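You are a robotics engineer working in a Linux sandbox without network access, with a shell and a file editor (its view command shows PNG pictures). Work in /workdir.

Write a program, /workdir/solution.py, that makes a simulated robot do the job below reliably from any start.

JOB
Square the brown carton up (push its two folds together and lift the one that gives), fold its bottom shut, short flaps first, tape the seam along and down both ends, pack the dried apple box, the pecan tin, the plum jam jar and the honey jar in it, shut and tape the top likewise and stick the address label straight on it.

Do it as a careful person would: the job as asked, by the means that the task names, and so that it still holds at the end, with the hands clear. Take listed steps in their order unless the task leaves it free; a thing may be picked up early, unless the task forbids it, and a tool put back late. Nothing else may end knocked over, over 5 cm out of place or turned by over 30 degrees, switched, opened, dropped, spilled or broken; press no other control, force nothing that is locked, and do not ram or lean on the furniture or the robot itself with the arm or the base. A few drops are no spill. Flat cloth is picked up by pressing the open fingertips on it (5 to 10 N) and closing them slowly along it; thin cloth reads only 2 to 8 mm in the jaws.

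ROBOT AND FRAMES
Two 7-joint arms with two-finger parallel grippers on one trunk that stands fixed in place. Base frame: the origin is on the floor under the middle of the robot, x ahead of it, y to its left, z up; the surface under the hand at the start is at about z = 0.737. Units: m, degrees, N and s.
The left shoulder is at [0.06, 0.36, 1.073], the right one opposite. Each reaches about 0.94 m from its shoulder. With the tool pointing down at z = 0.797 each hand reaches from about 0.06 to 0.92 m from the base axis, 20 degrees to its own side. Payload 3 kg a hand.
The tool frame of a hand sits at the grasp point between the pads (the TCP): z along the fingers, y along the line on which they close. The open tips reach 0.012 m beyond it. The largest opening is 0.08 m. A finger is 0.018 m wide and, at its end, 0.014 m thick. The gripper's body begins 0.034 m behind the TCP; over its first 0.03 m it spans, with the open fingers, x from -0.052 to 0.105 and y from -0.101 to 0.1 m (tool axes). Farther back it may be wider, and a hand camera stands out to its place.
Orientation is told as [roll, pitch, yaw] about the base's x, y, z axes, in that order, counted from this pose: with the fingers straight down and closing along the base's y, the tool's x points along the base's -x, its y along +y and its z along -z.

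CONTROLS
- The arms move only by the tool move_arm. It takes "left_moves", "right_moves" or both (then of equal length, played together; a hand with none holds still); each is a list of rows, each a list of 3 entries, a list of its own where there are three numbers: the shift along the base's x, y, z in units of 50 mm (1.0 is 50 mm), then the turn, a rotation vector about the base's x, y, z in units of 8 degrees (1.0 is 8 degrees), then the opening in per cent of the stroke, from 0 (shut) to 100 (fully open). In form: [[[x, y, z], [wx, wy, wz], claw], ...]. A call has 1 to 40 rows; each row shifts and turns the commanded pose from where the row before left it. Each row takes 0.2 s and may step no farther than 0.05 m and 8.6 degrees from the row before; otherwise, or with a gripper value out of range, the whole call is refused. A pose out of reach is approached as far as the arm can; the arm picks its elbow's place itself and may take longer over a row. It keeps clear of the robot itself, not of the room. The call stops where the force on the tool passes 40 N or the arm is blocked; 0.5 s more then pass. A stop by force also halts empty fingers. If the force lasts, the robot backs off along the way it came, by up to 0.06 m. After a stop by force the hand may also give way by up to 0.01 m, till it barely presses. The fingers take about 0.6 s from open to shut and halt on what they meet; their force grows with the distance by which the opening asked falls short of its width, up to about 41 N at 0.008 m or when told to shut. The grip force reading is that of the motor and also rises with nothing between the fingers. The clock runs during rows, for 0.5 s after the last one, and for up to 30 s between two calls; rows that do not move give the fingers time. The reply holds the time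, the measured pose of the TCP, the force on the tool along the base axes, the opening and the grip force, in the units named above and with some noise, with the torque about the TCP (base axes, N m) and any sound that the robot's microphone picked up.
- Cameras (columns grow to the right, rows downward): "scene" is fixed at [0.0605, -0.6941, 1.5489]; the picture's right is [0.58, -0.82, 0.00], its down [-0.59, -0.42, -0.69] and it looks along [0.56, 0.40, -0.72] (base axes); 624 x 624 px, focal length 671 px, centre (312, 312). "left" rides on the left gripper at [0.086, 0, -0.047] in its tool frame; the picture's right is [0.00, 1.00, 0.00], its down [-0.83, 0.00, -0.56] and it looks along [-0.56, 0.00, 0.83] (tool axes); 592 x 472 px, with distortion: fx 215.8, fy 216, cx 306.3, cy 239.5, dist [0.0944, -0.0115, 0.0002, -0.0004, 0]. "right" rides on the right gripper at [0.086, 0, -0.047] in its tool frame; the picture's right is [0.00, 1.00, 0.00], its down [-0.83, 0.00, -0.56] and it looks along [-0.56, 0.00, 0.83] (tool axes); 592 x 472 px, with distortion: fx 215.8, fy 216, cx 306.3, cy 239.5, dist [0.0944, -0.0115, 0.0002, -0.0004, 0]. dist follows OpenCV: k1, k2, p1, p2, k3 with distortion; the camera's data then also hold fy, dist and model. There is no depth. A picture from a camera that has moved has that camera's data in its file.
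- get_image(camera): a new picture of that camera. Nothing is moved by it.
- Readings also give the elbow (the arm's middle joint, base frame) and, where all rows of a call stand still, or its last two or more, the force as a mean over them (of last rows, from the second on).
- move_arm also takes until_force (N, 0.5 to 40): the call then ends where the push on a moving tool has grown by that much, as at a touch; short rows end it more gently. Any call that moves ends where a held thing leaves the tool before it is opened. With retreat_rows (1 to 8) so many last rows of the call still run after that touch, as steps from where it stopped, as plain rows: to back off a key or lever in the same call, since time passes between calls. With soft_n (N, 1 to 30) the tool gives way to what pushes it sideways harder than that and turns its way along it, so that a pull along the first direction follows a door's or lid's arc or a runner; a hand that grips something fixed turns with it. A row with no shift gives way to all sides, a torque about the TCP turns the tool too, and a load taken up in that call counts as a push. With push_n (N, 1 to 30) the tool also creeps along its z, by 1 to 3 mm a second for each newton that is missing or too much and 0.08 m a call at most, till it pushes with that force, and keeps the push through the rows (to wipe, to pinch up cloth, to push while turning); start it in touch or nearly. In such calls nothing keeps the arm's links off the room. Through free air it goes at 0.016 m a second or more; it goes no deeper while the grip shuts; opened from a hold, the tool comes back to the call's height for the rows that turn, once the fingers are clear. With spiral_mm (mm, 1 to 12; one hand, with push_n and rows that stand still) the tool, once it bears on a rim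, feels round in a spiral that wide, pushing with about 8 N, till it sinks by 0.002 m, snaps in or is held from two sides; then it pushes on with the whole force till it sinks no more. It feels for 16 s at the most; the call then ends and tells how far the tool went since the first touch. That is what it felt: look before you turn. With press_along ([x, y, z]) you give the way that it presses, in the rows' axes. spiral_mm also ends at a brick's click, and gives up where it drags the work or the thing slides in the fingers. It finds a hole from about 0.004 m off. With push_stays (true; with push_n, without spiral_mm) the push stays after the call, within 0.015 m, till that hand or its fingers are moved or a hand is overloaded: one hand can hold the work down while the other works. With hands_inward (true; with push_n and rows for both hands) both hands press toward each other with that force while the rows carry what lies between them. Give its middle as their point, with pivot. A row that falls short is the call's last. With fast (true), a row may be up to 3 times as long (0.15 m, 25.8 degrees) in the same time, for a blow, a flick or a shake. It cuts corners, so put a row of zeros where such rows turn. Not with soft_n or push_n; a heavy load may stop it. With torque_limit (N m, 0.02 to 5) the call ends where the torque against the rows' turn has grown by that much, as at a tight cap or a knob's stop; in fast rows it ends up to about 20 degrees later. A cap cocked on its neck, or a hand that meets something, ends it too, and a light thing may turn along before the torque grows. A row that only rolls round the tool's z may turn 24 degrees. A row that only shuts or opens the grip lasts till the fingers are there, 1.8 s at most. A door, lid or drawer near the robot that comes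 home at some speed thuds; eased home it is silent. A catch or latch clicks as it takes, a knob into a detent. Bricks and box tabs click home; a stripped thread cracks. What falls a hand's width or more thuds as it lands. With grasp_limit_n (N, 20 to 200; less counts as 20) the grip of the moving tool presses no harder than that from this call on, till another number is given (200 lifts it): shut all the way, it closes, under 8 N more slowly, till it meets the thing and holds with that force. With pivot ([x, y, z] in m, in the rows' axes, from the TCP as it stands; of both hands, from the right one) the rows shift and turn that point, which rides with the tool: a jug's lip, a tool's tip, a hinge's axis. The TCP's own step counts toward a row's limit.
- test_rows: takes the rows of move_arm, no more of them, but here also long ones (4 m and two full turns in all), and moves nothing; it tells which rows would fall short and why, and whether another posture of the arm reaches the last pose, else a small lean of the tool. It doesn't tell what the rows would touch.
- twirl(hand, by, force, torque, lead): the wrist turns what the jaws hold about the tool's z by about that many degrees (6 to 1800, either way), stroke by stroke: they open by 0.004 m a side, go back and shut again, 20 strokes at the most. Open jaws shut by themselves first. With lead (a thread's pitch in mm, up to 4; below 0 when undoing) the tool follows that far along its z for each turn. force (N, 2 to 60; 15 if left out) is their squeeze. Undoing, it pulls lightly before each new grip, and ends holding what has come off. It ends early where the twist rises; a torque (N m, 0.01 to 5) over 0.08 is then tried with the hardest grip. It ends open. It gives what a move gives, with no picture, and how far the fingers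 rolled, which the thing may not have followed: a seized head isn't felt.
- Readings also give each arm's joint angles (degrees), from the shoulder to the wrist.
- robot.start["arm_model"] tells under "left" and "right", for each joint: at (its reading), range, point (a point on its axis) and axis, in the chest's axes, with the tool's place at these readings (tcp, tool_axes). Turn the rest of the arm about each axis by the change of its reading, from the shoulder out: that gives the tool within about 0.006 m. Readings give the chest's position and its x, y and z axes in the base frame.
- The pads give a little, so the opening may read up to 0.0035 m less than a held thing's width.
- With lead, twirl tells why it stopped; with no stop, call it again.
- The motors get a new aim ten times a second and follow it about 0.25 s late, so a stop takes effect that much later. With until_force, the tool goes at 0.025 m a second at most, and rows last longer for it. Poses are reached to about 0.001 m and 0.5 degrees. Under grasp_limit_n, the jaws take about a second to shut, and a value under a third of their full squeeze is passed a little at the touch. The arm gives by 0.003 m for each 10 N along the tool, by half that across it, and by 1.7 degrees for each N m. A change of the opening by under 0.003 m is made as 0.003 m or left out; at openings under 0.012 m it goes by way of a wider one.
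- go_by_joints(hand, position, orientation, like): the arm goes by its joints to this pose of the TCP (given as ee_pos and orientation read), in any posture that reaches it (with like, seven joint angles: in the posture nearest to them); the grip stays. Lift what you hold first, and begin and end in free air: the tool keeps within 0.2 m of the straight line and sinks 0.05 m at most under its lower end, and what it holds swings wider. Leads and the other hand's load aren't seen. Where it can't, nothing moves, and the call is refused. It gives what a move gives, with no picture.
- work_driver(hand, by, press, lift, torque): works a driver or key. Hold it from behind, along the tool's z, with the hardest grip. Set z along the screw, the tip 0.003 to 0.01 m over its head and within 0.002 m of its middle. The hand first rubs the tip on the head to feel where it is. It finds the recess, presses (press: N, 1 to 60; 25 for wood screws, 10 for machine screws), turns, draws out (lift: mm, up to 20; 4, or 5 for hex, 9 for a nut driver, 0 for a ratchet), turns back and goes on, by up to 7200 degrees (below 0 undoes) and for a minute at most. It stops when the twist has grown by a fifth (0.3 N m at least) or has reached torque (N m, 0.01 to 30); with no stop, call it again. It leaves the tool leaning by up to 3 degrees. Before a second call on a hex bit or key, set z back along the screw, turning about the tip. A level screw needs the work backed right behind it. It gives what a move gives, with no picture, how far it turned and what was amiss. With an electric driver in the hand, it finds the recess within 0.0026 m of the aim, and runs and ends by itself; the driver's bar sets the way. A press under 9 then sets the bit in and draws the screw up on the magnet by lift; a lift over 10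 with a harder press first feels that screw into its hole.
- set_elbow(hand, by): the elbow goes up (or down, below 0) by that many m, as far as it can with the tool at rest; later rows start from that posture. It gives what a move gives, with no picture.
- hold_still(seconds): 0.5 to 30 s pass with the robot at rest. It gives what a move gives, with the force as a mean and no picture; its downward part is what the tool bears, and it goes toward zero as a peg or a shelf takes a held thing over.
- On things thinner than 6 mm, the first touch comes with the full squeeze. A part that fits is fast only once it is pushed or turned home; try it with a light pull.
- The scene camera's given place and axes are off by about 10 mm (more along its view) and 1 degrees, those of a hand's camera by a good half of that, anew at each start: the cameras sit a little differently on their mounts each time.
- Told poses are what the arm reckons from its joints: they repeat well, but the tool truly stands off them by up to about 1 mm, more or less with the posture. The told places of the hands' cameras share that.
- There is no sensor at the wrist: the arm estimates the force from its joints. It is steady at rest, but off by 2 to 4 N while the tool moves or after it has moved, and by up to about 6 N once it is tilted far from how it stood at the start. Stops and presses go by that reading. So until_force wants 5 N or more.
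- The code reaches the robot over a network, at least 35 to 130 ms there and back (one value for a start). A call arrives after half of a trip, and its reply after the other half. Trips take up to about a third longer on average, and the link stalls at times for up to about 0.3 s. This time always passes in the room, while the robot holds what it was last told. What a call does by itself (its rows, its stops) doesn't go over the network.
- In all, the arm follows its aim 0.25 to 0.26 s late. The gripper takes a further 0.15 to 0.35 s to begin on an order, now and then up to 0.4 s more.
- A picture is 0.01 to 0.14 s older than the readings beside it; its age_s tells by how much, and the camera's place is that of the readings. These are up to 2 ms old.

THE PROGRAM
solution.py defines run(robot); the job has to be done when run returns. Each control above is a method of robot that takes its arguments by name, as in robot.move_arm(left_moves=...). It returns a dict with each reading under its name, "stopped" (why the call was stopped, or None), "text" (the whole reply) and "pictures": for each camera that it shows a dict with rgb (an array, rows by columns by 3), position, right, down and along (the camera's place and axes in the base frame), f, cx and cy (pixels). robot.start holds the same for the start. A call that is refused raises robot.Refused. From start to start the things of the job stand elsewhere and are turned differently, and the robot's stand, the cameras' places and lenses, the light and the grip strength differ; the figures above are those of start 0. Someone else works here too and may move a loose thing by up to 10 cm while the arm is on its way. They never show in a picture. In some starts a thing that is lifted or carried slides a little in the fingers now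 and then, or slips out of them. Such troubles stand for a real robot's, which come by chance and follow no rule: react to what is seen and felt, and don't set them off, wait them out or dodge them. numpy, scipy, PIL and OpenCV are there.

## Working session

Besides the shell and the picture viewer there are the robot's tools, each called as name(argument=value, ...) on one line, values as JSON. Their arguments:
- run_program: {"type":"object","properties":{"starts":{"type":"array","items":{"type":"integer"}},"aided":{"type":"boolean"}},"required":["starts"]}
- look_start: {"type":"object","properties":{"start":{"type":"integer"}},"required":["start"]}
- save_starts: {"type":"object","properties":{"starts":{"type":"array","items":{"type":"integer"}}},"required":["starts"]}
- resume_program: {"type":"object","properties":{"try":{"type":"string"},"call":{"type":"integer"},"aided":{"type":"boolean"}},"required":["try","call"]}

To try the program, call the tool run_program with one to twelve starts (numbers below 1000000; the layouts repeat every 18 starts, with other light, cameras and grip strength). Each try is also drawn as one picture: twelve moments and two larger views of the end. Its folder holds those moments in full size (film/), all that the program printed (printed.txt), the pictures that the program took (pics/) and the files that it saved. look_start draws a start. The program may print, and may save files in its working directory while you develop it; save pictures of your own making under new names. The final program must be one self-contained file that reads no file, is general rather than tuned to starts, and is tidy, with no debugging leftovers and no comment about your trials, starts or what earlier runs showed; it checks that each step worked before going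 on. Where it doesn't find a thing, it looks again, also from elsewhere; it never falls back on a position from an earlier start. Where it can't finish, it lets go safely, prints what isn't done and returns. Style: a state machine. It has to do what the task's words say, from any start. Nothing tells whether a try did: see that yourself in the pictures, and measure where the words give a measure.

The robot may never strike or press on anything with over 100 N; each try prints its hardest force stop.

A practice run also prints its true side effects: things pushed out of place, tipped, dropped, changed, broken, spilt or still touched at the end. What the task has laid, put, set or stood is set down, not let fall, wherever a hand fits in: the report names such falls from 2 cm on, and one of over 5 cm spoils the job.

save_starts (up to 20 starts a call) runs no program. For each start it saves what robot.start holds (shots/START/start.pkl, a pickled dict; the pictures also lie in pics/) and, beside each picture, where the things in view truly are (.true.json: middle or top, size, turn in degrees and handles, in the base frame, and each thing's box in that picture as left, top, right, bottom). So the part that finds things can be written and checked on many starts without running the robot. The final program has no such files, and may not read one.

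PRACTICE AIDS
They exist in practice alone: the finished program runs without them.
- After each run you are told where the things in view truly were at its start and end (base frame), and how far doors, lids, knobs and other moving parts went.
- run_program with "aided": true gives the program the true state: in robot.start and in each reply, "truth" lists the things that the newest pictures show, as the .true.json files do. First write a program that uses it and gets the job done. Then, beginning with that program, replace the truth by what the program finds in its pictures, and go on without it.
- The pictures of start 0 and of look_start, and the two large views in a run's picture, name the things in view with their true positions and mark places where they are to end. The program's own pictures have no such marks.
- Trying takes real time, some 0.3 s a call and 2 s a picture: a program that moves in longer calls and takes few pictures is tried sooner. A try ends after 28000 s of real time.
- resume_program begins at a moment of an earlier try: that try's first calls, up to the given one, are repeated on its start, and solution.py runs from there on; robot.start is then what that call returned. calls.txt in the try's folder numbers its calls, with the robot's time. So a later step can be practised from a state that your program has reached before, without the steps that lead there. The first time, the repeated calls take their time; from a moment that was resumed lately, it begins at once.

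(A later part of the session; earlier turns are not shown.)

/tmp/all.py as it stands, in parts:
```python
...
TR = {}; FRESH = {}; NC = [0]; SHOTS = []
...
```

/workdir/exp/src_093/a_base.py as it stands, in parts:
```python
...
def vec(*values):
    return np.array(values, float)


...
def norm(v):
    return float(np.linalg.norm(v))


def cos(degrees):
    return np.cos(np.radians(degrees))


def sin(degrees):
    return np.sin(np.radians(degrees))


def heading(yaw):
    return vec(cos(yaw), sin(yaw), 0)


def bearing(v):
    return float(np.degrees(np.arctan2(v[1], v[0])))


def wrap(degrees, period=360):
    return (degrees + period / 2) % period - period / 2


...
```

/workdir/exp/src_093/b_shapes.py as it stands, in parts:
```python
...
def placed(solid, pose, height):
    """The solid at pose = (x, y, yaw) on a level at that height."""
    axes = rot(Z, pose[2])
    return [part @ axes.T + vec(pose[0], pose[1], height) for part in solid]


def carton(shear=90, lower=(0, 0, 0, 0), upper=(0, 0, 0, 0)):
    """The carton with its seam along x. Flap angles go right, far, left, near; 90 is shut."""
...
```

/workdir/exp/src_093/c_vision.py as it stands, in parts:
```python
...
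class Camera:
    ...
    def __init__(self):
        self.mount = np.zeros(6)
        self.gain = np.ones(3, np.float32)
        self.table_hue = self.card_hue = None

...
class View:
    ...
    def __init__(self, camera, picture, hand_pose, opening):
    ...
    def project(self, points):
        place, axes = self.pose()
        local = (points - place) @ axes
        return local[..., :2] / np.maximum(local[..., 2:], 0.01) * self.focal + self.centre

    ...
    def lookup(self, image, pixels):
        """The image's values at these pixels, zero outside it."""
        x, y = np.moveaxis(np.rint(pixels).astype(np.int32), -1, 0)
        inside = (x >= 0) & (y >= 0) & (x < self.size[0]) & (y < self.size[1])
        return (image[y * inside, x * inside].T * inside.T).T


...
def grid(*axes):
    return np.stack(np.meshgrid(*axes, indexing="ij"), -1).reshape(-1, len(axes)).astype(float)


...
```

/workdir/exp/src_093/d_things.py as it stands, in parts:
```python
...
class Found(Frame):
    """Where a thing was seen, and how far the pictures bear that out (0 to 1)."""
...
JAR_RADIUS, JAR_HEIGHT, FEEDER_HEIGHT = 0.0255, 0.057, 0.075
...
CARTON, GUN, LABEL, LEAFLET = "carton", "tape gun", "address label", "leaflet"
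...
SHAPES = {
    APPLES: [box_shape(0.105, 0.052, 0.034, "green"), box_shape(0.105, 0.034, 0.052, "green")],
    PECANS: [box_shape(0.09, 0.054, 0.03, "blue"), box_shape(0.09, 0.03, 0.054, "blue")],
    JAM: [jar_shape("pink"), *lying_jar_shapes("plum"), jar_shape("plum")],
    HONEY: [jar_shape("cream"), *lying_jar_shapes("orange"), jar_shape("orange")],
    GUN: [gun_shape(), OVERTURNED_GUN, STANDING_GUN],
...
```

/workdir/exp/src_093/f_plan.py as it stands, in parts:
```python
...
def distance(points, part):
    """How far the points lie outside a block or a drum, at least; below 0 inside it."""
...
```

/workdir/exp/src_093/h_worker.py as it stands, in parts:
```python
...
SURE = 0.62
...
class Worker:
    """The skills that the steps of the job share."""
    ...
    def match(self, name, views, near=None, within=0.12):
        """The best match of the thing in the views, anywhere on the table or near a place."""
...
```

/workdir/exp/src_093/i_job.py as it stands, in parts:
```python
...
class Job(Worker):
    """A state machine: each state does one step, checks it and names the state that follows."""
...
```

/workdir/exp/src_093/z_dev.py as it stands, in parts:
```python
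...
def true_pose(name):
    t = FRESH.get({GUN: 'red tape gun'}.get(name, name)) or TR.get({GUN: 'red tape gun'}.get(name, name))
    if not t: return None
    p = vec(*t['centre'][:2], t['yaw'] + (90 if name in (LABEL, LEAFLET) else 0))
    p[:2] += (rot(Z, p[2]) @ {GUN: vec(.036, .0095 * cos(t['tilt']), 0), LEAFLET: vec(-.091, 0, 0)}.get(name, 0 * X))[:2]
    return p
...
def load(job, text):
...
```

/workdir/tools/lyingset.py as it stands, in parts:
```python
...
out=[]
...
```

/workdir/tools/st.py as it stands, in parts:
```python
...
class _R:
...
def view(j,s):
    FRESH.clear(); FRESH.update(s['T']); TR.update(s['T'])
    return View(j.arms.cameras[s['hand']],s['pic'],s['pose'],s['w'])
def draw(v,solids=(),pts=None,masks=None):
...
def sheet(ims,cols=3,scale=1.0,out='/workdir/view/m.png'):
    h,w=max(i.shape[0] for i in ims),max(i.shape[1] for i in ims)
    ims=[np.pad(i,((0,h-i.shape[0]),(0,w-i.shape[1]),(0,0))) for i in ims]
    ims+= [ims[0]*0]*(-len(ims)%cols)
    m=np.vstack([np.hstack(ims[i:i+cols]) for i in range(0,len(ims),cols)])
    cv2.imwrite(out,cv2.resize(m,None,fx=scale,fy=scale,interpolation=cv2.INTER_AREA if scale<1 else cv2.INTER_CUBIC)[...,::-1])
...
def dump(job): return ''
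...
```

```bash
cd /workdir && ls exp tools data; for f in exp/tip.py exp/tip2.py tools/lyingset.py tools/lying.py tools/st.py; do echo "## $f"; cat $f; done; df -h . | tail -1; ls runs | cut -d_ -f1 | sort -u | tr '\n' ' '
```

```text
data:
cal.pkl
inside.pkl
jars.pkl
lying.pkl
s0.pkl
s1.pkl
s10.pkl
s11.pkl
s12.pkl
s13.pkl
s14.pkl
s15.pkl
s16.pkl
s17.pkl
s2.pkl
s3.pkl
s4.pkl
s5.pkl
s6.pkl
s7.pkl
s8.pkl
s9.pkl
worlds.pkl

exp:
base0.py
dev.py
drop.py
e1.py
e10.py
e11.py
e12.py
e13.py
e14.py
e15.py
e16.py
e17.py
e18.py
e19.py
e2.py
e20.py
e21.py
e22.py
e23.py
e24.py
e25.py
e26.py
e27.py
e28.py
e3.py
e30.py
e4.py
e5.py
e6.py
e7.py
e8.py
e9.py
final_080.py
final_086.py
final_090.py
final_093.py
gundrop.py
inspect.py
shove.py
slip.py
src_080
src_086
src_090
src_093
tip.py
tip2.py

tools:
bind.py
build.sh
cam.py
ed.py
guess.py
guess2.py
hues.py
inset.py
inside.py
jars.py
jarset.py
kin.py
l.sh
last.sh
leaf.py
lib.py
lying.py
lyingset.py
mont.py
moved.py
nudge.py
outl.py
pics.py
plansim.py
seeall.py
sh.py
show.sh
slip.sh
sq.sh
st.py
sum.sh
tabs.py
tip.py
truth.py
verify.py
## exp/tip.py

_survey = Job.survey
def survey(self):
    nxt = _survey(self); room = self.room
    rng = np.random.default_rng(int(1e5 * abs(self.arms.robot.start['left_ee_pos'][1])))
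    for name in (JAM, HONEY):
        f = room.things[name]; ways = []
        for hand in HANDS:
            for g in self.grasps(name, f, hand, room=0.006):
                if g[1][2, 2] < -.999: ways.append((hand, g))
        places = room.places(0.02, 0.07); plan = None
        for _ in range(3000):
            if not ways: break
            hand, g = ways[rng.integers(len(ways))]; p = places[rng.integers(len(places))] + Z * rng.uniform(-180, 180)
            if norm((p - f.pose)[:2]) > .4: continue
            place, axes = Found(f.shape, p, room.table, 1)(g)[0]; pose = (place + Z * .007, rot(axes[:, 1], 58) @ axes)
            if pose[1][2, 0] < 0: pose = (pose[0], rot(axes[:, 1], -58) @ axes)
            if self.fits(hand, pose, 100, name) > .012 and room.clearance(place[None] - Z * .03, room.others(name)) > .05: plan = hand, g, pose; break
        if not plan: continue
        hand, g, pose = plan
        try:
            self.take(name, hand, lambda f: g)
            self.travel({hand: raised(pose, .04)}); self.arms.move({hand: [pose]}, .01)
            _, f, _ = self.release(hand, 100); self.arms.move({hand: [raised(backed(pose, .04), .05)]}, .02)
        except Trouble as e:
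            log('TIPFAIL', e); self.recover(); continue
        room.things[name] = Found(SHAPES[name][1], [*pose[0][:2], bearing(-pose[1][:, 2])], room.table, 1)
        c = room.things[name].origin
        for h in sorted(HANDS, key=lambda h: h != hand):
            if norm((c - SHOULDER[h])[:2]) > .8: continue
            for away, tilt in ((.38, 10), (.42, 12), (.19, 30), (.2, 20)):
                self.look(c + rng.normal(size=3) * (1, 1, 0) * (.1 if away > .4 else .01), away, **{h: (bearing(c - SHOULDER[h]) + rng.uniform(-100, 100), tilt)})
    self.park(*HANDS)
    return nxt
Job.survey = survey
## exp/tip2.py

_survey = Job.survey
def survey(self):
    nxt = _survey(self); room = self.room
    rng = np.random.default_rng(int(1e5 * abs(self.arms.robot.start['left_ee_pos'][1])))
    for name in (HONEY, JAM):
        f = room.things[name]; ways = []
        for hand in HANDS:
            for g in self.grasps(name, f, hand, room=0.001):
                if g[1][2, 2] < -.999: ways.append((hand, g))
        places = room.places(0.02, 0.07); plan = None
        for _ in range(3000):
            if not ways: break
            hand, g = ways[rng.integers(len(ways))]; p = places[rng.integers(len(places))] + Z * rng.uniform(-180, 180)
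            if norm((p - f.pose)[:2]) > .4: continue
            place, axes = Found(f.shape, p, room.table, 1)(g)[0]; pose = (place + Z * .007, rot(axes[:, 1], 58) @ axes)
            if pose[1][2, 0] < 0: pose = (pose[0], rot(axes[:, 1], -58) @ axes)
            if self.fits(hand, pose, 100, name) > .012 and room.clearance(place[None] - Z * .03, room.others(name)) > .05: plan = hand, g, pose; break
        if not plan: continue
        hand, g, pose = plan
        try:
            self.take(name, hand, lambda f: g)
            self.travel({hand: raised(pose, .04)}); self.arms.move({hand: [pose]}, .01)
            _, f, _ = self.release(hand, 100); self.arms.move({hand: [raised(backed(pose, .04), .05)]}, .02)
        except Trouble as e:
            log('TIPFAIL', e); self.recover(); continue
        room.things[name] = Found(SHAPES[name][1], [*pose[0][:2], bearing(-pose[1][:, 2])], room.table, 1)
    self.park(*HANDS)
    return nxt
Job.survey = survey
## tools/lyingset.py
"""collect shots with lying jars -> data/lying.pkl"""
exec(open('/workdir/tools/st.py').read())
out=[]
for d in sorted(glob.glob('/workdir/runs/0[7-9]*_start*')):
    run=d.split('/')[-1]
    if not os.path.exists(d+'/shots.pkl') or not os.path.exists(d+'/states.txt'): continue
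    if run[:3]!='083' and not any('jar' in l and ('tilt9' in l or 'tilt8' in l) for l in open(d+'/log.txt')): continue
    S=shots(run); L=[l.split() for l in open(d+'/states.txt')]
    for n,s in S.items():
        for name in (JAM,HONEY):
            t=s['T'].get(name)
            if t and 60<t['tilt']<120:
                st=[l for l in L if int(l[0])<n][-1]
                if st[1]=='survey': st=L[1]
                s2=dict(s); s2['pic']=dict(s['pic'])
                out.append((run,n,name,st[2],s2))
    print(run,len(out))
pickle.dump(out,open('/workdir/data/lying.pkl','wb'))
## tools/lying.py
"""evaluate lying jar matches; arg 'v' draws crops"""
exec(open('/workdir/tools/st.py').read())
log=lambda *a:0
D=pickle.load(open('/workdir/data/lying.pkl','rb')); ims=[]; seen=set(); R=[]
for run,n,name,st,s in D:
    j=Job(_R()); load(j,st); v=view(j,s); t=s['T'][name]; c=vec(*t['centre']); px=v.project(c)
    key=(run,name,*np.round(np.r_[v.told_place,c]/.03))
    if key in seen or not v.lookup(cv2.erode(v.valid.astype(np.uint8),np.ones((25,25))),px[None])[0] or norm(c-v.told_place)>.55: continue
    seen.add(key)
    if CARTON in j.room.things and distance(np.linspace(c,v.told_place,40),j.carton.blocks[0]).min()<0.01: continue
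    for g in GOODS:
        if g in TR and g in j.room.things and g!=name: j.room.things[g]=Found(SHAPES[g][0],true_pose(g),j.room.table,1)
    m=j.match(name,[v]); near=j.match(name,[v],c,.03)
    ok=norm((m.origin-c)[:2])<.012 and m.shape in SHAPES[name][1:3] and abs(wrap(m.yaw-t['yaw']+90,180))<25
    R.append((ok and m.trust>SURE, not ok and m.trust>SURE, near.trust))
    if 'n' in sys.argv:
        if n%2 or run[:3]!='083': continue
    elif 'q' not in sys.argv or not R[-1][0]: print(len(ims),run[-4:],n,name[:4],'d%.2f'%norm(c-v.told_place),'OK' if ok else 'no','%.2f'%m.trust,'near %.2f s%d'%(near.trust,SHAPES[name].index(near.shape)),_f((near.origin-c)[:2],1000),'yaw %.0f'%wrap(near.yaw-t['yaw']+90,180))
    else: continue
    h=int(.06*216/norm(c-v.told_place)*1.1)
    a=draw(v,[placed(near.shape.solid,near.pose,j.room.table)] if 0 else ()); b=a.copy(); b[v.mask('table')]=(0,90,90); b[v.mask('white')]=255; b[v.mask('red' if name==JAM else 'cream')]=(255,0,0); b[v.mask('plum' if name==JAM else 'orange')]=(255,0,255)
    ims.append(cv2.putText(np.vstack([cv2.resize(cv2.getRectSubPix(i,(2*h,2*h),tuple(px)),(130,130),interpolation=cv2.INTER_CUBIC) for i in (a,b)]),str(len(ims)),(2,14),0,.5,(255,255,0),1))
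R=np.array(R); print('found',R[:,0].sum(),'false',R[:,1].sum(),'of',len(R),'mean trust %.2f'%R[:,2].mean())
if ims: sheet(ims,12)
## tools/st.py
"""offline access to a dev run: job(run,state,k), shots(run), view(job,shot), plan(job, extra point sets)"""
import glob,pickle,os,sys
_src=''.join(open(f).read() for f in sorted(glob.glob('/workdir/src/[a-z]_*.py')))
open('/tmp/all.py','w').write(_src)
exec(compile(_src,'/tmp/all.py','exec'))
def log(*a): print(*a)
class _R:
    start=pickle.load(open('/workdir/shots/0/start.pkl','rb')); Refused=KeyError
def job(run,state=None,k=-1):
    L=[l.split() for l in open('/workdir/runs/%s/states.txt'%run)]
    L=[l for l in L if state in (None,l[1])]
    j=Job(_R()); load(j,L[k][2]); return j
def shots(run):
    out={}
    with open('/workdir/runs/%s/shots.pkl'%run,'rb') as f:
        while True:
            try: s=pickle.load(f)
            except EOFError: return out
            s['pic']['rgb']=cv2.imdecode(s['pic']['rgb'],1); out[s['n']]=s
def view(j,s):
    FRESH.clear(); FRESH.update(s['T']); TR.update(s['T'])
    return View(j.arms.cameras[s['hand']],s['pic'],s['pose'],s['w'])
def draw(v,solids=(),pts=None,masks=None):
    im=np.ascontiguousarray(np.clip(v.rgb,0,255).astype(np.uint8))
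    if masks: im[v.mask(masks)]=(255,0,255)
    for so in solids:
        for part in so:
            P=np.round(v.project(part)*16).astype(np.int32)
            for r in P: cv2.polylines(im,[r],True,(0,255,0),1,cv2.LINE_AA,4)
            if part.shape[1]==4:
                for a,b in zip(*P): cv2.line(im,tuple(map(int,a)),tuple(map(int,b)),(0,255,0),1,cv2.LINE_AA,4)
    if pts is not None:
        for p in v.project(pts): cv2.circle(im,(int(p[0]),int(p[1])),1,(255,0,0),-1)
    return im
def sheet(ims,cols=3,scale=1.0,out='/workdir/view/m.png'):
    h,w=max(i.shape[0] for i in ims),max(i.shape[1] for i in ims)
    ims=[np.pad(i,((0,h-i.shape[0]),(0,w-i.shape[1]),(0,0))) for i in ims]
    ims+= [ims[0]*0]*(-len(ims)%cols)
    m=np.vstack([np.hstack(ims[i:i+cols]) for i in range(0,len(ims),cols)])
    cv2.imwrite(out,cv2.resize(m,None,fx=scale,fy=scale,interpolation=cv2.INTER_AREA if scale<1 else cv2.INTER_CUBIC)[...,::-1])
def plan(j,*sets):
    im=np.full((450,700,3),255,np.uint8)
    px=lambda p:np.stack([250-p[...,1]*500,(1.15-p[...,0])*500],-1).astype(np.int32)
    cv2.polylines(im,[px(j.room.top[0])],True,(0,0,0))
    for s,c in zip(sets,((255,0,0),(0,160,0),(0,0,255))):
        for p,q in zip(px(s),s):
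            if q[2]-j.room.table<.08: cv2.circle(im,tuple(map(int,p)),1,c,-1)
    for n,f in j.room.things.items():
        for b in f.blocks: cv2.polylines(im,[cv2.convexHull(px(b.reshape(-1,3)))],True,(0,0,0))
        cv2.putText(im,n[:5],tuple(map(int,px(f.origin))),0,.4,(0,0,0))
    return im
def dump(job): return ''
def calibrated(run):
    global log
    keep,log=log,lambda *a:0
    j=job(run,'survey'); S=shots(run); V=[view(j,s) for s in list(S.values())[:8]]
    T=list(S.values())[3]['T']; c=(vec(*T['brown carton']['centre'])+T['brown carton back wall']['centre'])/2
    j.room.table=TR['pecan tin']['foot_top_z'][0]; j.map_room(V,[c[0],c[1],T['brown carton']['yaw']],.0001); log=keep; return j
import json
def fshots(run):
    """pictures of any run as shots"""
    out={}
    for f in sorted(glob.glob('/workdir/runs/%s/pics/*.json'%run)):
        n,hand=f.split('/')[-1][:-5].split('_')
        if hand not in HANDS or int(n)==0: continue
        p=json.load(open(f)); p['rgb']=cv2.imread(f[:-5]+'.png')[...,::-1]
        A=Rotation.from_matrix(np.array([p[k] for k in ('right','down','along')]).T).as_matrix()@CAMERA_AXES.T
        out[int(n)]=dict(n=int(n),hand=hand,pic=p,pose=(vec(*p['position'])-A@CAMERA_AT,A),w=.08,T={})
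    return out
def fjob(run,table,pose):
    j=Job(_R()); S=fshots(run); V=[view(j,s) for s in list(S.values())[:8]]
    j.room.table=table; j.map_room(V,pose,.0001); return j,S,V
def parts(j,sw,p):
    room=j.room; f=Frame(p,room.table)
    print(vec(*p)*(1000,1000,1),'feet %.0f'%(-distance(f.origin+sw.feet@f.axes.T,room.top).max()*1000),'gaps',vec(*[g(*f(*ps)) for g,ps in sw.gaps])*1000,'clear',vec(*[room.clearance(f.origin+sw.points@f.axes.T,[n]) for n in (GUN,LABEL,LEAFLET)])*1000)
    for h,ps in sw.poses.items(): print('   ',h,_f([ease(h,*q) for q in f(*ps)],1000))
/dev/vda        252G   15G   67G  19% /
002 003 004 005 006 007 008 009 010 011 012 013 014 015 016 017 018 019 020 021 022 023 024 025 026 027 028 029 030 031 032 033 034 035 036 037 038 039 040 041 042 043 044 045 046 047 048 049 050 051 052 053 054 055 056 057 058 059 060 061 062 063 068 069 070 071 072 073 074 075 076 077 078 079 080 081 082 083 084 085 086 087 088 089 090 091 092 093 
```

```bash
cd /workdir && cat src/c_vision.py | sed -n 1,175p; cat > /tmp/l1.py <<'E'
exec(open('/workdir/tools/st.py').read())
log=lambda *a:0
D=pickle.load(open('/workdir/data/lying.pkl','rb')); print(len(D)); print(D[0][4]['T'][D[0][2]]); ims=[]; seen=set()
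for run,n,name,st,s in D:
    j=Job.__new__(Job); Worker.__init__(j,_R()); load(j,st); v=view(j,s); t=s['T'][name]; c=vec(*t['centre']); px=v.project(c)
    key=(run,name,*np.round(np.r_[v.told_place,c]/.03))
    if key in seen or not v.lookup(cv2.erode(v.valid.astype(np.uint8),np.ones((25,25))),px[None])[0] or norm(c-v.told_place)>.23: continue
    seen.add(key)
    h=int(.06*216/norm(c-v.told_place)*1.0)
    a=draw(v,pts=(c+.045*heading(t['yaw']-90))[None])
    ims.append(cv2.putText(cv2.resize(cv2.getRectSubPix(a,(2*h,2*h),tuple(px)),(125,125),interpolation=cv2.INTER_CUBIC),'%d'%(len(ims)),(2,14),0,.5,(255,255,0),1))
print(len(ims)); sheet(ims[::max(1,len(ims)//60)][:60],10)
E
python3 /tmp/l1.py
```

```text
# --------------------------------------------------------------------------- pictures

CAMERA_AT = vec(0.086, 0, -0.047)
CAMERA_AXES = rot(Y, -34.1) @ rot(Z, 90)
USUAL_TABLE = 0.74


def hues(rgb):
    """Log red/green and log blue/green: the colour without its brightness."""
    level = np.log(rgb + 4.0)
    return level[..., ::2] - level[..., 1:2]


def commonest(hue):
    if len(hue) < 100:
        raise Trouble("the table and the carton are not in view")
    close = np.linalg.norm(hue[::5, None] - hue, axis=2) < 0.06
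    return np.median(hue[close[close.sum(1).argmax()]], 0)


class Camera:
    """What is learnt about one hand camera: its mount's error, its colour cast and how it shows table and card."""

    def __init__(self):
        self.mount = np.zeros(6)
        self.gain = np.ones(3, np.float32)
        self.table_hue = self.card_hue = None

    def balance(self, samples):
        """Learn the colours from samples that are mostly table and card."""
        hue = hues(samples[samples.mean(1) > 55])
        warmth = hue @ vec(0.4, -0.92)
        card, table = commonest(hue[warmth > 0.26]), commonest(hue[warmth < 0.1])
        cast = vec(0.57 * card[0] - 0.115, 0.2 * (card[1] + table[1]) + 0.06)
        self.gain = np.exp(-np.float32([cast[0], 0, cast[1]]))
        self.table_hue, self.card_hue = table - cast, card - cast


class View:
    """One undistorted picture of a hand camera, sorted into colours."""

    def __init__(self, camera, picture, hand_pose, opening):
        self.camera = camera
        self.told_place = np.array(picture["position"], float)
        told = np.array([picture[k] for k in ("right", "down", "along")], float).T
        self.told_axes = Rotation.from_matrix(told).as_matrix()
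        self.focal = vec(picture["f"], picture.get("fy", picture["f"]))
        self.centre = vec(picture["cx"], picture["cy"])
        lens = np.array([[self.focal[0], 0, self.centre[0]], [0, self.focal[1], self.centre[1]], [0, 0, 1]])
        raw = np.asarray(picture["rgb"], np.float32)
        self.size = raw.shape[1::-1]
        maps = cv2.initUndistortRectifyMap(lens, vec(*picture.get("dist", [0] * 5)), None, lens, self.size, cv2.CV_32F)
        rgb = np.clip(cv2.remap(raw, *maps, cv2.INTER_CUBIC), 0, 255)
        framed = cv2.erode(cv2.remap(np.ones(raw.shape[:2], np.uint8), *maps, cv2.INTER_NEAREST), np.ones((5, 5)))
        self.valid = (framed > 0) & ~self.cover(self.fingers(hand_pose, opening))
        if camera.table_hue is None:
            pixels = self.project(grid(span(0.6, 0.2, 0.01), span(-0.2, 0.45, 0.01), [USUAL_TABLE]))
            camera.balance(self.lookup(cv2.blur(rgb, (5, 5)), pixels)[self.lookup(self.valid, pixels)])
        self.rgb = rgb * camera.gain
        self.colours = self.sort_colours()

    @staticmethod
    def fingers(hand_pose, opening):
        place, axes = hand_pose
        parts = []
        for s in (1, -1):
            rings = [[(x, s * (opening / 2 + y), z) for x in (-0.016, 0.016) for y in (-0.006, thick)]
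                     for z, thick in ((0.019, 0.021), (-0.05, 0.04))]
            parts.append(np.array(rings) @ axes.T + place)
        return parts

    def sort_colours(self):
        sharp, soft = (cv2.GaussianBlur(self.rgb, (0, 0), blur) for blur in (0.8, 2.5))
        table, card = self.camera.table_hue, self.camera.card_hue
        off_table, off_card = (np.linalg.norm(hues(sharp) - hue, axis=2) for hue in (table, card))
        plain = self.valid & ((off_table < 0.06) | (off_card < 0.1))
        level = np.percentile(sharp.mean(2)[plain], 70) if plain.sum() > 2000 else 135.0

        def polar(rgb):
            a, b = np.moveaxis(hues(rgb), 2, 0)
            return np.degrees(np.arctan2(b, a)), np.hypot(a, b), rgb.mean(2) / level

        def tinted(image, first, last, weakest, darkest):
            return ((image[0] - first) % 360 < last - first) & (image[1] > weakest) & (image[2] > darkest)

        sharp, soft = polar(sharp), polar(soft)
        _, strength, light = sharp
        white = (strength < np.minimum(0.2, 1.5 * off_table)) & (light > min(1.2, 205 / level))
        cream = tinted(soft, -112, -62, 0.12, min(1.25, 200 / level))
        colours = {
            "table": (off_table < 0.15) & (light > 0.3) & (light < 1.5) & ~white,
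            "card": tinted(sharp, bearing(card) - 18, bearing(card) + 18, 0.52 * norm(card), 0.15)
            & (strength < norm(card) + 0.31),
            "orange": tinted(sharp, -95, -42, max(0.68, norm(card) + 0.22), 0.15),
            "red": tinted(sharp, -45, 40, 0.5, 0.25) | tinted(sharp, -58, -45, 0.9, 0.25),
            "green": tinted(sharp, -172, -108, 0.3, 0.09) & (off_table > 0.2),
            "blue": tinted(sharp, 100, 165, 0.36, 0.15) & (off_table > 0.2),
            "plum": tinted(sharp, -20, 48, 0.5, 0.09),
            "pink": tinted(soft, -52, 30, 0.1, 0.85) & (soft[1] < 0.6),
            "cream": cream,
            "white": white,
            "paper": white | (strength < np.minimum(0.2, 0.8 * off_table)) & (light > 0.75),
            "dark": light < 0.55,
        }
        return {name: mask & self.valid for name, mask in colours.items()}

    def into(self, mouth):
        """Allow for the dim, brown light within an open carton, and let its card stand in for the table."""
        shade = self.cover(mouth) & self.mask("dark")
        red, blue = np.moveaxis(hues(cv2.blur(self.rgb, (3, 3))), 2, 0)
        self.colours["green"] |= shade & (red < 0) & (blue < -0.4)
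        self.colours["plum"] |= shade & (red > 0.72) & (blue > -red)
        shade &= self.mask("not green blue plum")
        self.colours["table"] |= shade
        self.colours["orange"] &= ~shade

    def mask(self, names):
        """Pixels of any of the named colours; 'not' before them gives all others."""
        words = names.split()
        hit = np.any([self.colours[w] for w in words if w != "not"], axis=0)
        return self.valid & ~hit if words[0] == "not" else hit

    def pose(self):
        mount = self.camera.mount
        return self.told_place + self.told_axes @ mount[:3], self.told_axes @ matrix(mount[3:])

    def project(self, points):
        place, axes = self.pose()
        local = (points - place) @ axes
        return local[..., :2] / np.maximum(local[..., 2:], 0.01) * self.focal + self.centre

    def cover(self, solid):
        """The pixels that the solid would cover."""
        image = np.zeros(self.size[::-1], np.uint8)
        for part in solid:
            corners = np.round(16 * self.project(part.reshape(-1, 3))).astype(np.int32)
            cv2.fillConvexPoly(image, cv2.convexHull(corners), 1, shift=4)
        return image > 0

    def lookup(self, image, pixels):
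        """The image's values at these pixels, zero outside it."""
        x, y = np.moveaxis(np.rint(pixels).astype(np.int32), -1, 0)
        inside = (x >= 0) & (y >= 0) & (x < self.size[0]) & (y < self.size[1])
        return (image[y * inside, x * inside].T * inside.T).T


# --------------------------------------------------------------------------- model fitting

def corners_of(solid):
    return np.concatenate([part.reshape(-1, 3) for part in solid])


def outline(view, solid, spacing=5.0):
    """Points of the solid's outline: (corner, corner, share) each, their pixels and outward normals."""
    first, second, start = [], [], 0
    for part in solid:
        k = part.shape[1]
        ring = np.arange(k) + start
        first += [ring, ring + k, ring]
        second += [np.roll(ring, -1), np.roll(ring, -1) + k, ring + k]
        start += 2 * k
    first, second = np.concatenate(first), np.concatenate(second)
    corners = corners_of(solid)
    flat = view.project(corners)
    run = flat[second] - flat[first]
    length = np.linalg.norm(run, axis=1)
    count = np.clip(np.round(length / spacing), 0, 60).astype(int)
    edge = np.repeat(np.arange(len(count)), count)
    share = ((np.arange(len(edge)) - np.repeat(np.cumsum(count) - count, count) + 0.5) / count[edge])[:, None]
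    pixels = view.project(corners[first[edge]] * (1 - share) + corners[second[edge]] * share)
    normals = run[edge, ::-1] * (1, -1) / length[edge, None]
    free = np.ones((2, len(edge)), bool)
    probes = np.array([pixels + 0.05 * normals, pixels - 0.05 * normals])
    for part in solid:
        hull = cv2.convexHull(view.project(part.reshape(-1, 3)).astype(np.float32))[:, 0].astype(float)
204
{'name': 'honey jar', 'centre': [0.399, 0.187, 0.763], 'size': [0.051, 0.051, 0.057], 'yaw': -72.0, 'tilt': 90, 'foot_top_z': [0.733, 0.792]}
39
```

View /workdir/view/m.png

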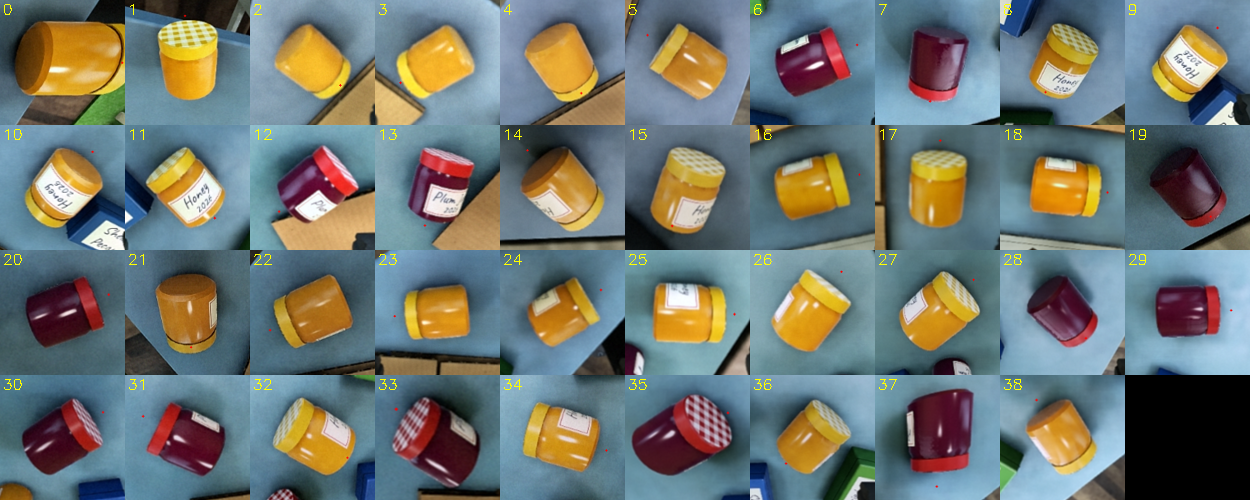

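```bash
cd /workdir && grep -h "TIPFAIL" runs/08[35]_*/log.txt | head; cat tools/ed.py; cat > tools/lidset.py <<'E'
"""cache the matches of lying jars"""
exec(open('/workdir/tools/st.py').read())
log=lambda *a:0
D=pickle.load(open('/workdir/data/lying.pkl','rb')); seen=set(); out=[]
for i,(run,n,name,st,s) in enumerate(D):
    j=Job.__new__(Job); Worker.__init__(j,_R()); load(j,st); v=view(j,s); t=s['T'][name]; c=vec(*t['centre']); px=v.project(c)
    key=(run,name,*np.round(np.r_[v.told_place,c]/.03))
    if key in seen or not v.lookup(cv2.erode(v.valid.astype(np.uint8),np.ones((25,25))),px[None])[0] or norm(c-v.told_place)>.55: continue
    seen.add(key)
    if CARTON in j.room.things and distance(np.linspace(c,v.told_place,40),j.carton.blocks[0]).min()<0.01: continue
    for g in GOODS:
        if g in TR and g in j.room.things and g!=name: j.room.things[g]=Found(SHAPES[g][0],true_pose(g),j.room.table,1)
    m=j.match(name,[v],c,.03)
    out.append((i,m.pose,SHAPES[name].index(m.shape),m.trust))
pickle.dump(out,open('/workdir/data/lid.pkl','wb')); print(len(out))
E
python3 tools/lyingset.py | tail -1; python3 tools/lidset.py
cat > tools/lid.py <<'E'
exec(open('/workdir/tools/st.py').read())
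log=lambda *a:0
D=pickle.load(open('/workdir/data/lying.pkl','rb')); ims=[]
def back(*along): return np.vstack([grid(along, [sin(a) * JAR_RADIUS], [(1 + cos(a)) * JAR_RADIUS]) for a in range(-40, 41, 10)])
G={}
for i,pose,k,trust in pickle.load(open('/workdir/data/lid.pkl','rb')):
    run,n,name,st,s=D[i]
    if trust<SURE: continue
    j=Job.__new__(Job); Worker.__init__(j,_R()); load(j,st); v=view(j,s); t=s['T'][name]; c=vec(*t['centre']); px=v.project(c)
    def hue(turn):
        r,g,b=v.lookup(v.rgb,v.project(placed([back(.018,.021,.024)],pose+Z*turn,j.room.table)[0])).T
        return bearing(vec(np.sum(r-b),np.sum(g-b)))
    H=[hue(a) for a in (0,90,180,270)]
    yaw=pose[2]+(0 if H[0]>H[2] else 180)
    G.setdefault((run[:3]+run[-5:],name[:4],*np.round(c[:2],2)),[]).append('d%.2f s%d y%.0f c%.0f/%.0f'%(norm(c-v.told_place),k,wrap(yaw-t['yaw']+180)-90,abs(H[0]-H[2]),abs(H[1]-H[3])))
for k,v in G.items(): print(k[0],k[1],' | '.join(v))
E
python3 tools/lid.py
```

```text
TIPFAIL stopped in row 1 (left hand): the held thing left the tool; the commanded pose is now the measured one
"""usage: from ed import *; rep(file, old, new); fn(file, name, newtext) replaces a def/class block"""
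import re,glob
def _p(f): return glob.glob('/workdir/src/%s_*.py'%f)[0] if len(f)==1 else f
def rep(f,a,b,n=1):
    p=_p(f); s=open(p).read()
    assert s.count(a)>=1, 'missing in %s: %s'%(f,a[:70])
    assert n==0 or s.count(a)==n, '%d times: %s'%(s.count(a),a[:70])
    open(p,'w').write(s.replace(a,b))
def fn(f,name,new):
    p=_p(f); L=open(p).read().split('\n')
    idx=[i for i,l in enumerate(L) if re.match(r'( {4})?(def|class) %s\b'%name,l)]
    assert len(idx)==1,(name,idx)
    i=idx[0]; ind=len(L[i])-len(L[i].lstrip()); j=i+1
    while j<len(L) and (not L[j].strip() or len(L[j])-len(L[j].lstrip())>ind): j+=1
    if new.strip():
        while not L[j-1].strip(): j-=1
        L[i:j]=new.strip('\n').split('\n')
    else: L[i:j]=[]
    open(p,'w').write('\n'.join(L))
085_start1120 3004
494
079t1082 hone d0.41 s1 y0 c5/1 | d0.40 s1 y-0 c5/1 | d0.36 s1 y1 c4/1 | d0.42 s1 y0 c5/3 | d0.35 s1 y4 c4/4 | d0.36 s1 y1 c5/3 | d0.38 s1 y1 c5/3 | d0.39 s1 y3 c5/3 | d0.36 s1 y1 c4/4 | d0.36 s1 y-0 c4/2 | d0.16 s1 y0 c5/0
082t2007 plum d0.37 s1 y-1 c11/161 | d0.42 s1 y3 c20/157 | d0.50 s1 y2 c30/149 | d0.36 s1 y2 c15/166 | d0.37 s1 y1 c14/160
083t1100 hone d0.35 s1 y1 c4/0 | d0.39 s1 y-0 c4/1 | d0.17 s1 y-1 c5/195 | d0.18 s1 y0 c6/200 | d0.35 s1 y0 c5/1 | d0.39 s1 y-1 c4/1 | d0.17 s1 y-0 c5/185 | d0.18 s1 y1 c5/181
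083t1101 plum d0.36 s2 y-1 c31/102 | d0.39 s2 y-0 c30/75 | d0.17 s1 y-0 c30/103 | d0.18 s1 y-0 c40/101 | d0.52 s2 y7 c26/129 | d0.26 s2 y0 c43/124 | d0.49 s2 y-1 c26/122 | d0.30 s2 y1 c33/116
083t1101 hone d0.35 s2 y-182 c5/6 | d0.16 s2 y-180 c4/66 | d0.19 s2 y-181 c5/181 | d0.36 s2 y-179 c5/1 | d0.18 s2 y-184 c5/179 | d0.18 s2 y-179 c6/193
083t1102 plum d0.36 s2 y-181 c31/78 | d0.17 s1 y-179 c24/108
083t1103 hone d0.35 s2 y-183 c6/5 | d0.40 s2 y-178 c6/0 | d0.18 s1 y-179 c6/8
083t1104 hone d0.36 s2 y-0 c5/2 | d0.42 s2 y-0 c5/1 | d0.16 s2 y1 c6/198 | d0.18 s2 y0 c6/1 | d0.35 s2 y-0 c6/3 | d0.41 s2 y-1 c6/2 | d0.17 s2 y0 c8/197
083t1105 plum d0.36 s2 y1 c23/39 | d0.16 s2 y-1 c23/125 | d0.18 s2 y-0 c19/116
083t1105 hone d0.36 s2 y1 c5/4 | d0.42 s2 y-0 c5/189 | d0.16 s2 y-0 c6/12 | d0.17 s2 y-1 c6/197 | d0.35 s2 y-1 c6/1 | d0.41 s1 y-8 c5/41 | d0.17 s2 y0 c6/193 | d0.18 s2 y-1 c6/187
083t1106 hone d0.35 s2 y0 c3/2 | d0.41 s2 y0 c5/4 | d0.18 s2 y1 c5/203 | d0.17 s2 y-0 c5/1 | d0.35 s2 y-2 c4/137 | d0.28 s2 y-0 c4/125 | d0.17 s2 y-1 c5/202
083t1107 plum d0.35 s1 y1 c29/103 | d0.39 s2 y-2 c28/92 | d0.17 s1 y2 c38/130 | d0.17 s1 y1 c30/113 | d0.35 s1 y8 c26/12 | d0.44 s2 y-4 c33/135 | d0.17 s1 y0 c17/118 | d0.18 s2 y-0 c27/142 | d0.36 s1 y1 c21/73 | d0.48 s2 y-1 c26/149 | d0.23 s2 y-2 c22/148 | d0.36 s1 y1 c31/117 | d0.39 s1 y-0 c32/93 | d0.18 s1 y-0 c17/88 | d0.18 s1 y-0 c33/136
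083t1107 hone d0.36 s1 y-179 c4/134 | d0.43 s1 y-181 c5/191 | d0.16 s1 y-180 c4/200 | d0.17 s1 y-180 c5/194 | d0.35 s1 y-180 c5/1 | d0.40 s1 y-179 c4/195 | d0.17 s1 y-182 c4/197 | d0.18 s1 y-181 c5/189
084t1107 hone d0.41 s2 y-179 c7/194 | d0.44 s2 y-186 c8/204 | d0.16 s2 y-179 c8/4 | d0.44 s2 y-185 c7/201
084t1107 plum d0.40 s1 y-2 c26/107 | d0.40 s1 y-1 c29/110 | d0.16 s1 y0 c10/13
084t1107 plum d0.37 s1 y-0 c28/5 | d0.16 s1 y-0 c9/37
084t1107 hone d0.36 s2 y-183 c6/201 | d0.42 s2 y-182 c7/199 | d0.48 s2 y-177 c6/197 | d0.16 s2 y-179 c7/17
084t1107 plum d0.39 s2 y-4 c21/114 | d0.35 s2 y-2 c25/22 | d0.39 s1 y0 c21/102 | d0.53 s2 y-1 c20/120 | d0.51 s2 y-4 c21/123 | d0.49 s1 y11 c18/21 | d0.50 s2 y-2 c21/127 | d0.36 s1 y0 c21/93 | d0.34 s1 y0 c23/110 | d0.34 s1 y0 c24/113 | d0.16 s2 y-1 c5/42
084t1109 plum d0.33 s1 y-179 c12/60 | d0.45 s1 y-177 c6/174 | d0.16 s1 y1 c0/104
084t1109 hone d0.45 s2 y-179 c6/146 | d0.43 s2 y-179 c6/136 | d0.43 s2 y-179 c6/135 | d0.43 s2 y-180 c5/130 | d0.42 s2 y-180 c6/145 | d0.39 s2 y-179 c6/135 | d0.40 s2 y-169 c5/138 | d0.35 s2 y-181 c6/26 | d0.16 s2 y-181 c6/11
084t1109 plum d0.40 s2 y-178 c14/76 | d0.40 s2 y-178 c13/72 | d0.44 s2 y-176 c11/139 | d0.16 s2 y-180 c16/224
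084t1109 plum d0.40 s2 y-174 c9/70 | d0.53 s2 y-178 c9/141 | d0.53 s2 y-174 c9/139 | d0.53 s2 y-179 c9/217 | d0.52 s2 y-180 c11/141 | d0.51 s0 y71 c48/24 | d0.49 s2 y-178 c9/141 | d0.50 s2 y-179 c11/140 | d0.42 s2 y-182 c12/215 | d0.39 s2 y-180 c6/196 | d0.23 s2 y10 c6/200 | d0.36 s2 y-178 c13/122 | d0.16 s2 y-180 c9/159
084t1109 plum d0.36 s1 y-181 c14/47 | d0.49 s1 y-181 c13/149 | d0.16 s2 y-1 c7/202
084t1109 hone d0.36 s2 y-180 c6/1 | d0.49 s2 y-181 c6/142 | d0.16 s2 y-180 c7/5
084t1110 hone d0.20 s2 y-181 c4/196 | d0.36 s2 y-180 c6/7 | d0.41 s2 y-179 c6/4 | d0.16 s2 y-180 c6/0
084t1110 plum d0.42 s2 y0 c19/137 | d0.41 s2 y-4 c20/139 | d0.46 s2 y-5 c14/150 | d0.39 s2 y-1 c17/136 | d0.36 s2 y-4 c19/140 | d0.17 s2 y0 c17/109
084t1110 hone d0.40 s1 y-179 c6/5 | d0.50 s1 y-184 c5/202 | d0.54 s1 y-185 c6/204 | d0.53 s1 y-185 c6/207 | d0.51 s1 y-185 c6/204 | d0.40 s1 y-180 c8/2 | d0.40 s1 y-179 c7/2 | d0.38 s1 y-177 c5/119 | d0.34 s1 y-180 c6/48 | d0.35 s1 y-183 c7/60 | d0.35 s1 y-181 c6/4 | d0.16 s1 y-180 c6/10
084t1110 plum d0.36 s2 y-2 c19/125 | d0.48 s2 y-2 c18/136 | d0.16 s2 y-0 c21/7
084t1110 hone d0.36 s1 y-181 c6/4 | d0.47 s1 y-182 c6/203 | d0.16 s1 y-179 c5/37
084t1111 hone d0.52 s2 y4 c5/196 | d0.36 s2 y0 c4/86 | d0.16 s2 y0 c4/4
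084t1111 plum d0.41 s2 y-178 c4/34 | d0.37 s2 y-178 c4/49 | d0.37 s2 y-179 c3/146 | d0.35 s2 y-179 c5/46 | d0.16 s2 y-179 c14/87
084t1111 hone d0.36 s2 y1 c4/200 | d0.16 s2 y0 c4/4
084t1111 hone d0.35 s2 y-0 c4/211 | d0.16 s2 y1 c4/2
084t1111 hone d0.50 s2 y2 c6/115 | d0.51 s2 y-2 c5/193 | d0.35 s2 y-0 c5/4 | d0.38 s2 y-1 c4/196 | d0.38 s2 y0 c5/203 | d0.53 s2 y1 c5/199 | d0.52 s2 y4 c6/211
084t1111 plum d0.35 s2 y-180 c4/50 | d0.16 s2 y-180 c14/44
084t1112 hone d0.44 s1 y-181 c4/7 | d0.35 s1 y-180 c5/3 | d0.16 s1 y-180 c6/10
084t1112 plum d0.43 s1 y0 c19/143 | d0.52 s1 y5 c45/121 | d0.43 s1 y-4 c19/129 | d0.43 s1 y-4 c20/135 | d0.41 s2 y-4 c18/145 | d0.36 s1 y-1 c19/9 | d0.16 s1 y0 c21/39
084t1112 hone d0.39 s2 y-179 c5/2 | d0.39 s2 y-179 c5/2 | d0.39 s2 y-183 c5/136 | d0.36 s2 y-178 c5/1 | d0.14 s2 y-179 c7/213 | d0.37 s2 y-176 c5/11 | d0.34 s2 y-181 c5/17 | d0.35 s2 y-180 c5/1 | d0.16 s2 y-180 c11/108
084t1112 plum d0.36 s1 y1 c22/73 | d0.49 s3 y-12 c16/44 | d0.16 s1 y1 c15/2
084t1113 hone d0.38 s2 y-180 c6/4 | d0.16 s2 y-180 c6/3
084t1113 hone d0.20 s2 y-179 c7/188 | d0.37 s2 y-180 c6/2 | d0.54 s2 y-182 c6/4 | d0.53 s2 y-183 c7/4 | d0.51 s2 y-182 c6/10 | d0.39 s1 y-188 c6/193 | d0.32 s2 y-181 c6/2 | d0.36 s2 y-180 c5/8 | d0.16 s2 y-181 c11/187 | d0.37 s2 y-180 c6/7 | d0.35 s2 y-180 c6/6 | d0.16 s2 y-179 c5/9
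084t1113 hone d0.35 s2 y-180 c7/5 | d0.16 s2 y-180 c6/3
084t1114 hone d0.45 s1 y-180 c4/3 | d0.53 s2 y85 c3/3 | d0.35 s1 y-178 c5/51 | d0.15 s1 y-180 c6/2
084t1114 plum d0.44 s1 y-176 c13/144 | d0.46 s1 y-178 c11/149 | d0.36 s1 y-178 c8/13 | d0.47 s1 y-179 c8/136 | d0.36 s1 y2 c5/169 | d0.17 s1 y-178 c15/23 | d0.16 s1 y-180 c7/63
084t1114 hone d0.36 s1 y-179 c6/4 | d0.36 s1 y-178 c6/5 | d0.36 s1 y-179 c6/4 | d0.16 s1 y-181 c7/5
084t1114 plum d0.35 s1 y-180 c15/15 | d0.47 s1 y-194 c13/127 | d0.16 s1 y-179 c5/48
084t1114 hone d0.35 s1 y-180 c6/5 | d0.16 s1 y-180 c7/6
085t1108 hone d0.26 s1 y-180 c7/39 | d0.43 s1 y-183 c6/139 | d0.16 s1 y-180 c7/6
085t1108 plum d0.35 s2 y1 c19/129 | d0.16 s2 y-0 c26/77
085t1108 hone d0.41 s1 y3 c5/116 | d0.41 s2 y-1 c5/105 | d0.39 s2 y-2 c6/9 | d0.35 s2 y-1 c6/7 | d0.13 s2 y-0 c6/1 | d0.37 s2 y-1 c5/9 | d0.19 s2 y-8 c3/206 | d0.38 s2 y-2 c6/10 | d0.35 s2 y-1 c5/0 | d0.16 s1 y-0 c6/13
085t1108 plum d0.36 s2 y2 c23/37 | d0.49 s2 y0 c20/141 | d0.16 s2 y-1 c41/122
085t1111 plum d0.36 s1 y-1 c16/132 | d0.39 s1 y1 c18/110 | d0.43 s1 y-10 c15/141 | d0.16 s1 y0 c10/49
085t1111 hone d0.46 s2 y3 c4/199 | d0.52 s3 y56 c1/5 | d0.35 s1 y3 c4/8 | d0.16 s2 y1 c3/4
085t1111 plum d0.40 s1 y-1 c18/119 | d0.38 s1 y2 c17/122 | d0.36 s1 y1 c19/116 | d0.36 s1 y-1 c18/88 | d0.35 s1 y-0 c18/5 | d0.16 s1 y-0 c8/8
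085t1111 hone d0.36 s2 y-1 c5/206 | d0.16 s2 y-0 c3/5
085t1111 hone d0.36 s2 y-1 c5/202 | d0.37 s2 y0 c5/1 | d0.47 s2 y-1 c6/1 | d0.48 s1 y3 c6/2 | d0.37 s2 y-0 c5/0 | d0.36 s2 y-2 c5/208 | d0.16 s2 y-0 c3/3
085t1111 plum d0.35 s1 y-3 c18/26 | d0.16 s1 y1 c10/20
085t1112 hone d0.45 s1 y-181 c3/11 | d0.36 s1 y-180 c5/4 | d0.16 s1 y-179 c6/7
085t1112 plum d0.43 s2 y-6 c18/158 | d0.43 s1 y1 c18/158 | d0.43 s1 y1 c19/151 | d0.41 s1 y-0 c17/157 | d0.36 s1 y-2 c18/28 | d0.17 s1 y2 c1/162
085t1112 hone d0.39 s2 y-180 c5/2 | d0.39 s2 y-182 c5/2 | d0.39 s2 y-178 c5/129 | d0.36 s2 y-178 c5/0 | d0.14 s2 y-179 c6/213 | d0.37 s2 y-183 c5/13 | d0.34 s2 y-181 c5/19 | d0.35 s2 y-180 c5/2 | d0.16 s2 y-179 c10/107
085t1112 plum d0.36 s1 y1 c21/157 | d0.50 s3 y-10 c10/60 | d0.16 s1 y-176 c7/64 | d0.17 s1 y4 c8/22
085t1113 hone d0.39 s2 y-180 c7/3 | d0.16 s2 y-180 c7/3
085t1113 hone d0.20 s1 y-182 c9/189 | d0.37 s2 y-183 c6/146 | d0.54 s1 y-187 c6/1 | d0.51 s1 y-185 c7/189 | d0.32 s2 y-182 c6/0 | d0.24 s1 y-178 c7/185 | d0.37 s2 y-185 c7/192 | d0.22 s1 y-187 c4/1 | d0.37 s1 y-183 c7/190 | d0.35 s1 y-181 c8/1 | d0.16 s1 y-180 c7/1
085t1113 hone d0.36 s1 y-179 c8/2 | d0.47 s1 y-182 c7/191 | d0.16 s1 y-181 c7/1
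085t1115 plum d0.40 s1 y1 c27/79 | d0.36 s1 y1 c30/16 | d0.16 s1 y-0 c11/13
085t1115 hone d0.47 s2 y-1 c5/199 | d0.36 s2 y-1 c4/10 | d0.42 s2 y-1 c5/201 | d0.48 s2 y1 c5/197 | d0.38 s2 y-3 c4/3 | d0.36 s2 y-0 c6/68 | d0.16 s2 y-0 c5/5
085t1115 plum d0.36 s1 y1 c34/28 | d0.16 s1 y-1 c7/9
085t1115 hone d0.36 s2 y1 c5/24 | d0.16 s2 y-1 c6/12
085t1115 hone d0.36 s2 y-1 c5/3 | d0.16 s1 y1 c4/6
085t1116 hone d0.39 s2 y0 c3/4 | d0.39 s2 y-1 c3/5 | d0.50 s2 y1 c4/3 | d0.49 s2 y-0 c3/2 | d0.47 s2 y0 c2/2 | d0.36 s2 y-0 c4/24 | d0.37 s2 y-1 c4/5 | d0.35 s2 y1 c4/6 | d0.19 s2 y1 c6/181 | d0.36 s2 y-1 c3/3 | d0.18 s2 y-1 c5/188 | d0.35 s2 y1 c4/4 | d0.35 s2 y1 c4/3 | d0.16 s2 y1 c6/13
085t1117 plum d0.44 s2 y-181 c9/130 | d0.36 s2 y0 c4/138 | d0.16 s2 y1 c14/259
085t1117 hone d0.38 s1 y-180 c5/12 | d0.25 s1 y-180 c3/122 | d0.35 s1 y-179 c6/205 | d0.31 s1 y-179 c5/1 | d0.35 s1 y-179 c6/141 | d0.36 s1 y-180 c6/1 | d0.16 s1 y-179 c7/11
085t1117 plum d0.36 s1 y-179 c6/32 | d0.49 s1 y-178 c7/185 | d0.16 s1 y-0 c1/1
085t1118 hone d0.34 s3 y41 c3/0 | d0.42 s1 y13 c5/12 | d0.16 s1 y-1 c4/5
085t1118 plum d0.39 s2 y-178 c13/68 | d0.39 s2 y-182 c15/87 | d0.38 s2 y-179 c9/136 | d0.36 s1 y-176 c9/105 | d0.37 s2 y-177 c14/130 | d0.35 s1 y-177 c11/93 | d0.16 s2 y-181 c13/37
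085t1118 hone d0.44 s2 y4 c5/210 | d0.40 s2 y3 c5/208 | d0.48 s2 y-1 c5/198 | d0.51 s2 y4 c5/197 | d0.35 s2 y1 c5/1 | d0.16 s2 y-0 c4/5
085t1118 plum d0.35 s1 y-177 c14/59 | d0.16 s2 y-180 c18/326
085t1118 hone d0.36 s1 y0 c4/2 | d0.47 s1 y-2 c5/144 | d0.16 s1 y0 c6/4
085t1119 plum d0.35 s2 y1 c8/79 | d0.39 s2 y-0 c20/83 | d0.16 s2 y-0 c15/11
085t1119 hone d0.49 s2 y-177 c5/10 | d0.54 s1 y-185 c6/190 | d0.16 s2 y-180 c6/1
085t1119 plum d0.41 s2 y-2 c17/110 | d0.40 s2 y-6 c16/135 | d0.25 s2 y-2 c10/131 | d0.34 s2 y0 c19/74 | d0.39 s2 y5 c15/127 | d0.35 s2 y-0 c17/80 | d0.16 s2 y0 c16/35
085t1119 hone d0.36 s1 y-183 c7/189 | d0.26 s2 y-180 c8/4 | d0.36 s1 y-182 c7/186 | d0.16 s1 y-181 c6/7
085t1119 plum d0.35 s2 y1 c19/34 | d0.16 s2 y-0 c28/44
085t1120 hone d0.37 s2 y1 c5/6 | d0.42 s2 y-1 c5/190 | d0.18 s2 y0 c6/186 | d0.35 s2 y0 c5/6 | d0.41 s2 y3 c5/191 | d0.47 s2 y3 c5/4 | d0.52 s2 y0 c5/9 | d0.52 s2 y-0 c6/7 | d0.51 s2 y1 c8/7 | d0.50 s2 y1 c6/9 | d0.50 s2 y-1 c5/6 | d0.50 s2 y1 c6/7 | d0.43 s2 y3 c6/193 | d0.41 s2 y1 c5/191 | d0.27 s3 y-72 c1/8 | d0.43 s2 y-0 c5/188 | d0.16 s2 y1 c4/6
085t1120 hone d0.36 s2 y0 c6/7 | d0.47 s2 y1 c5/9 | d0.16 s2 y0 c4/7
```

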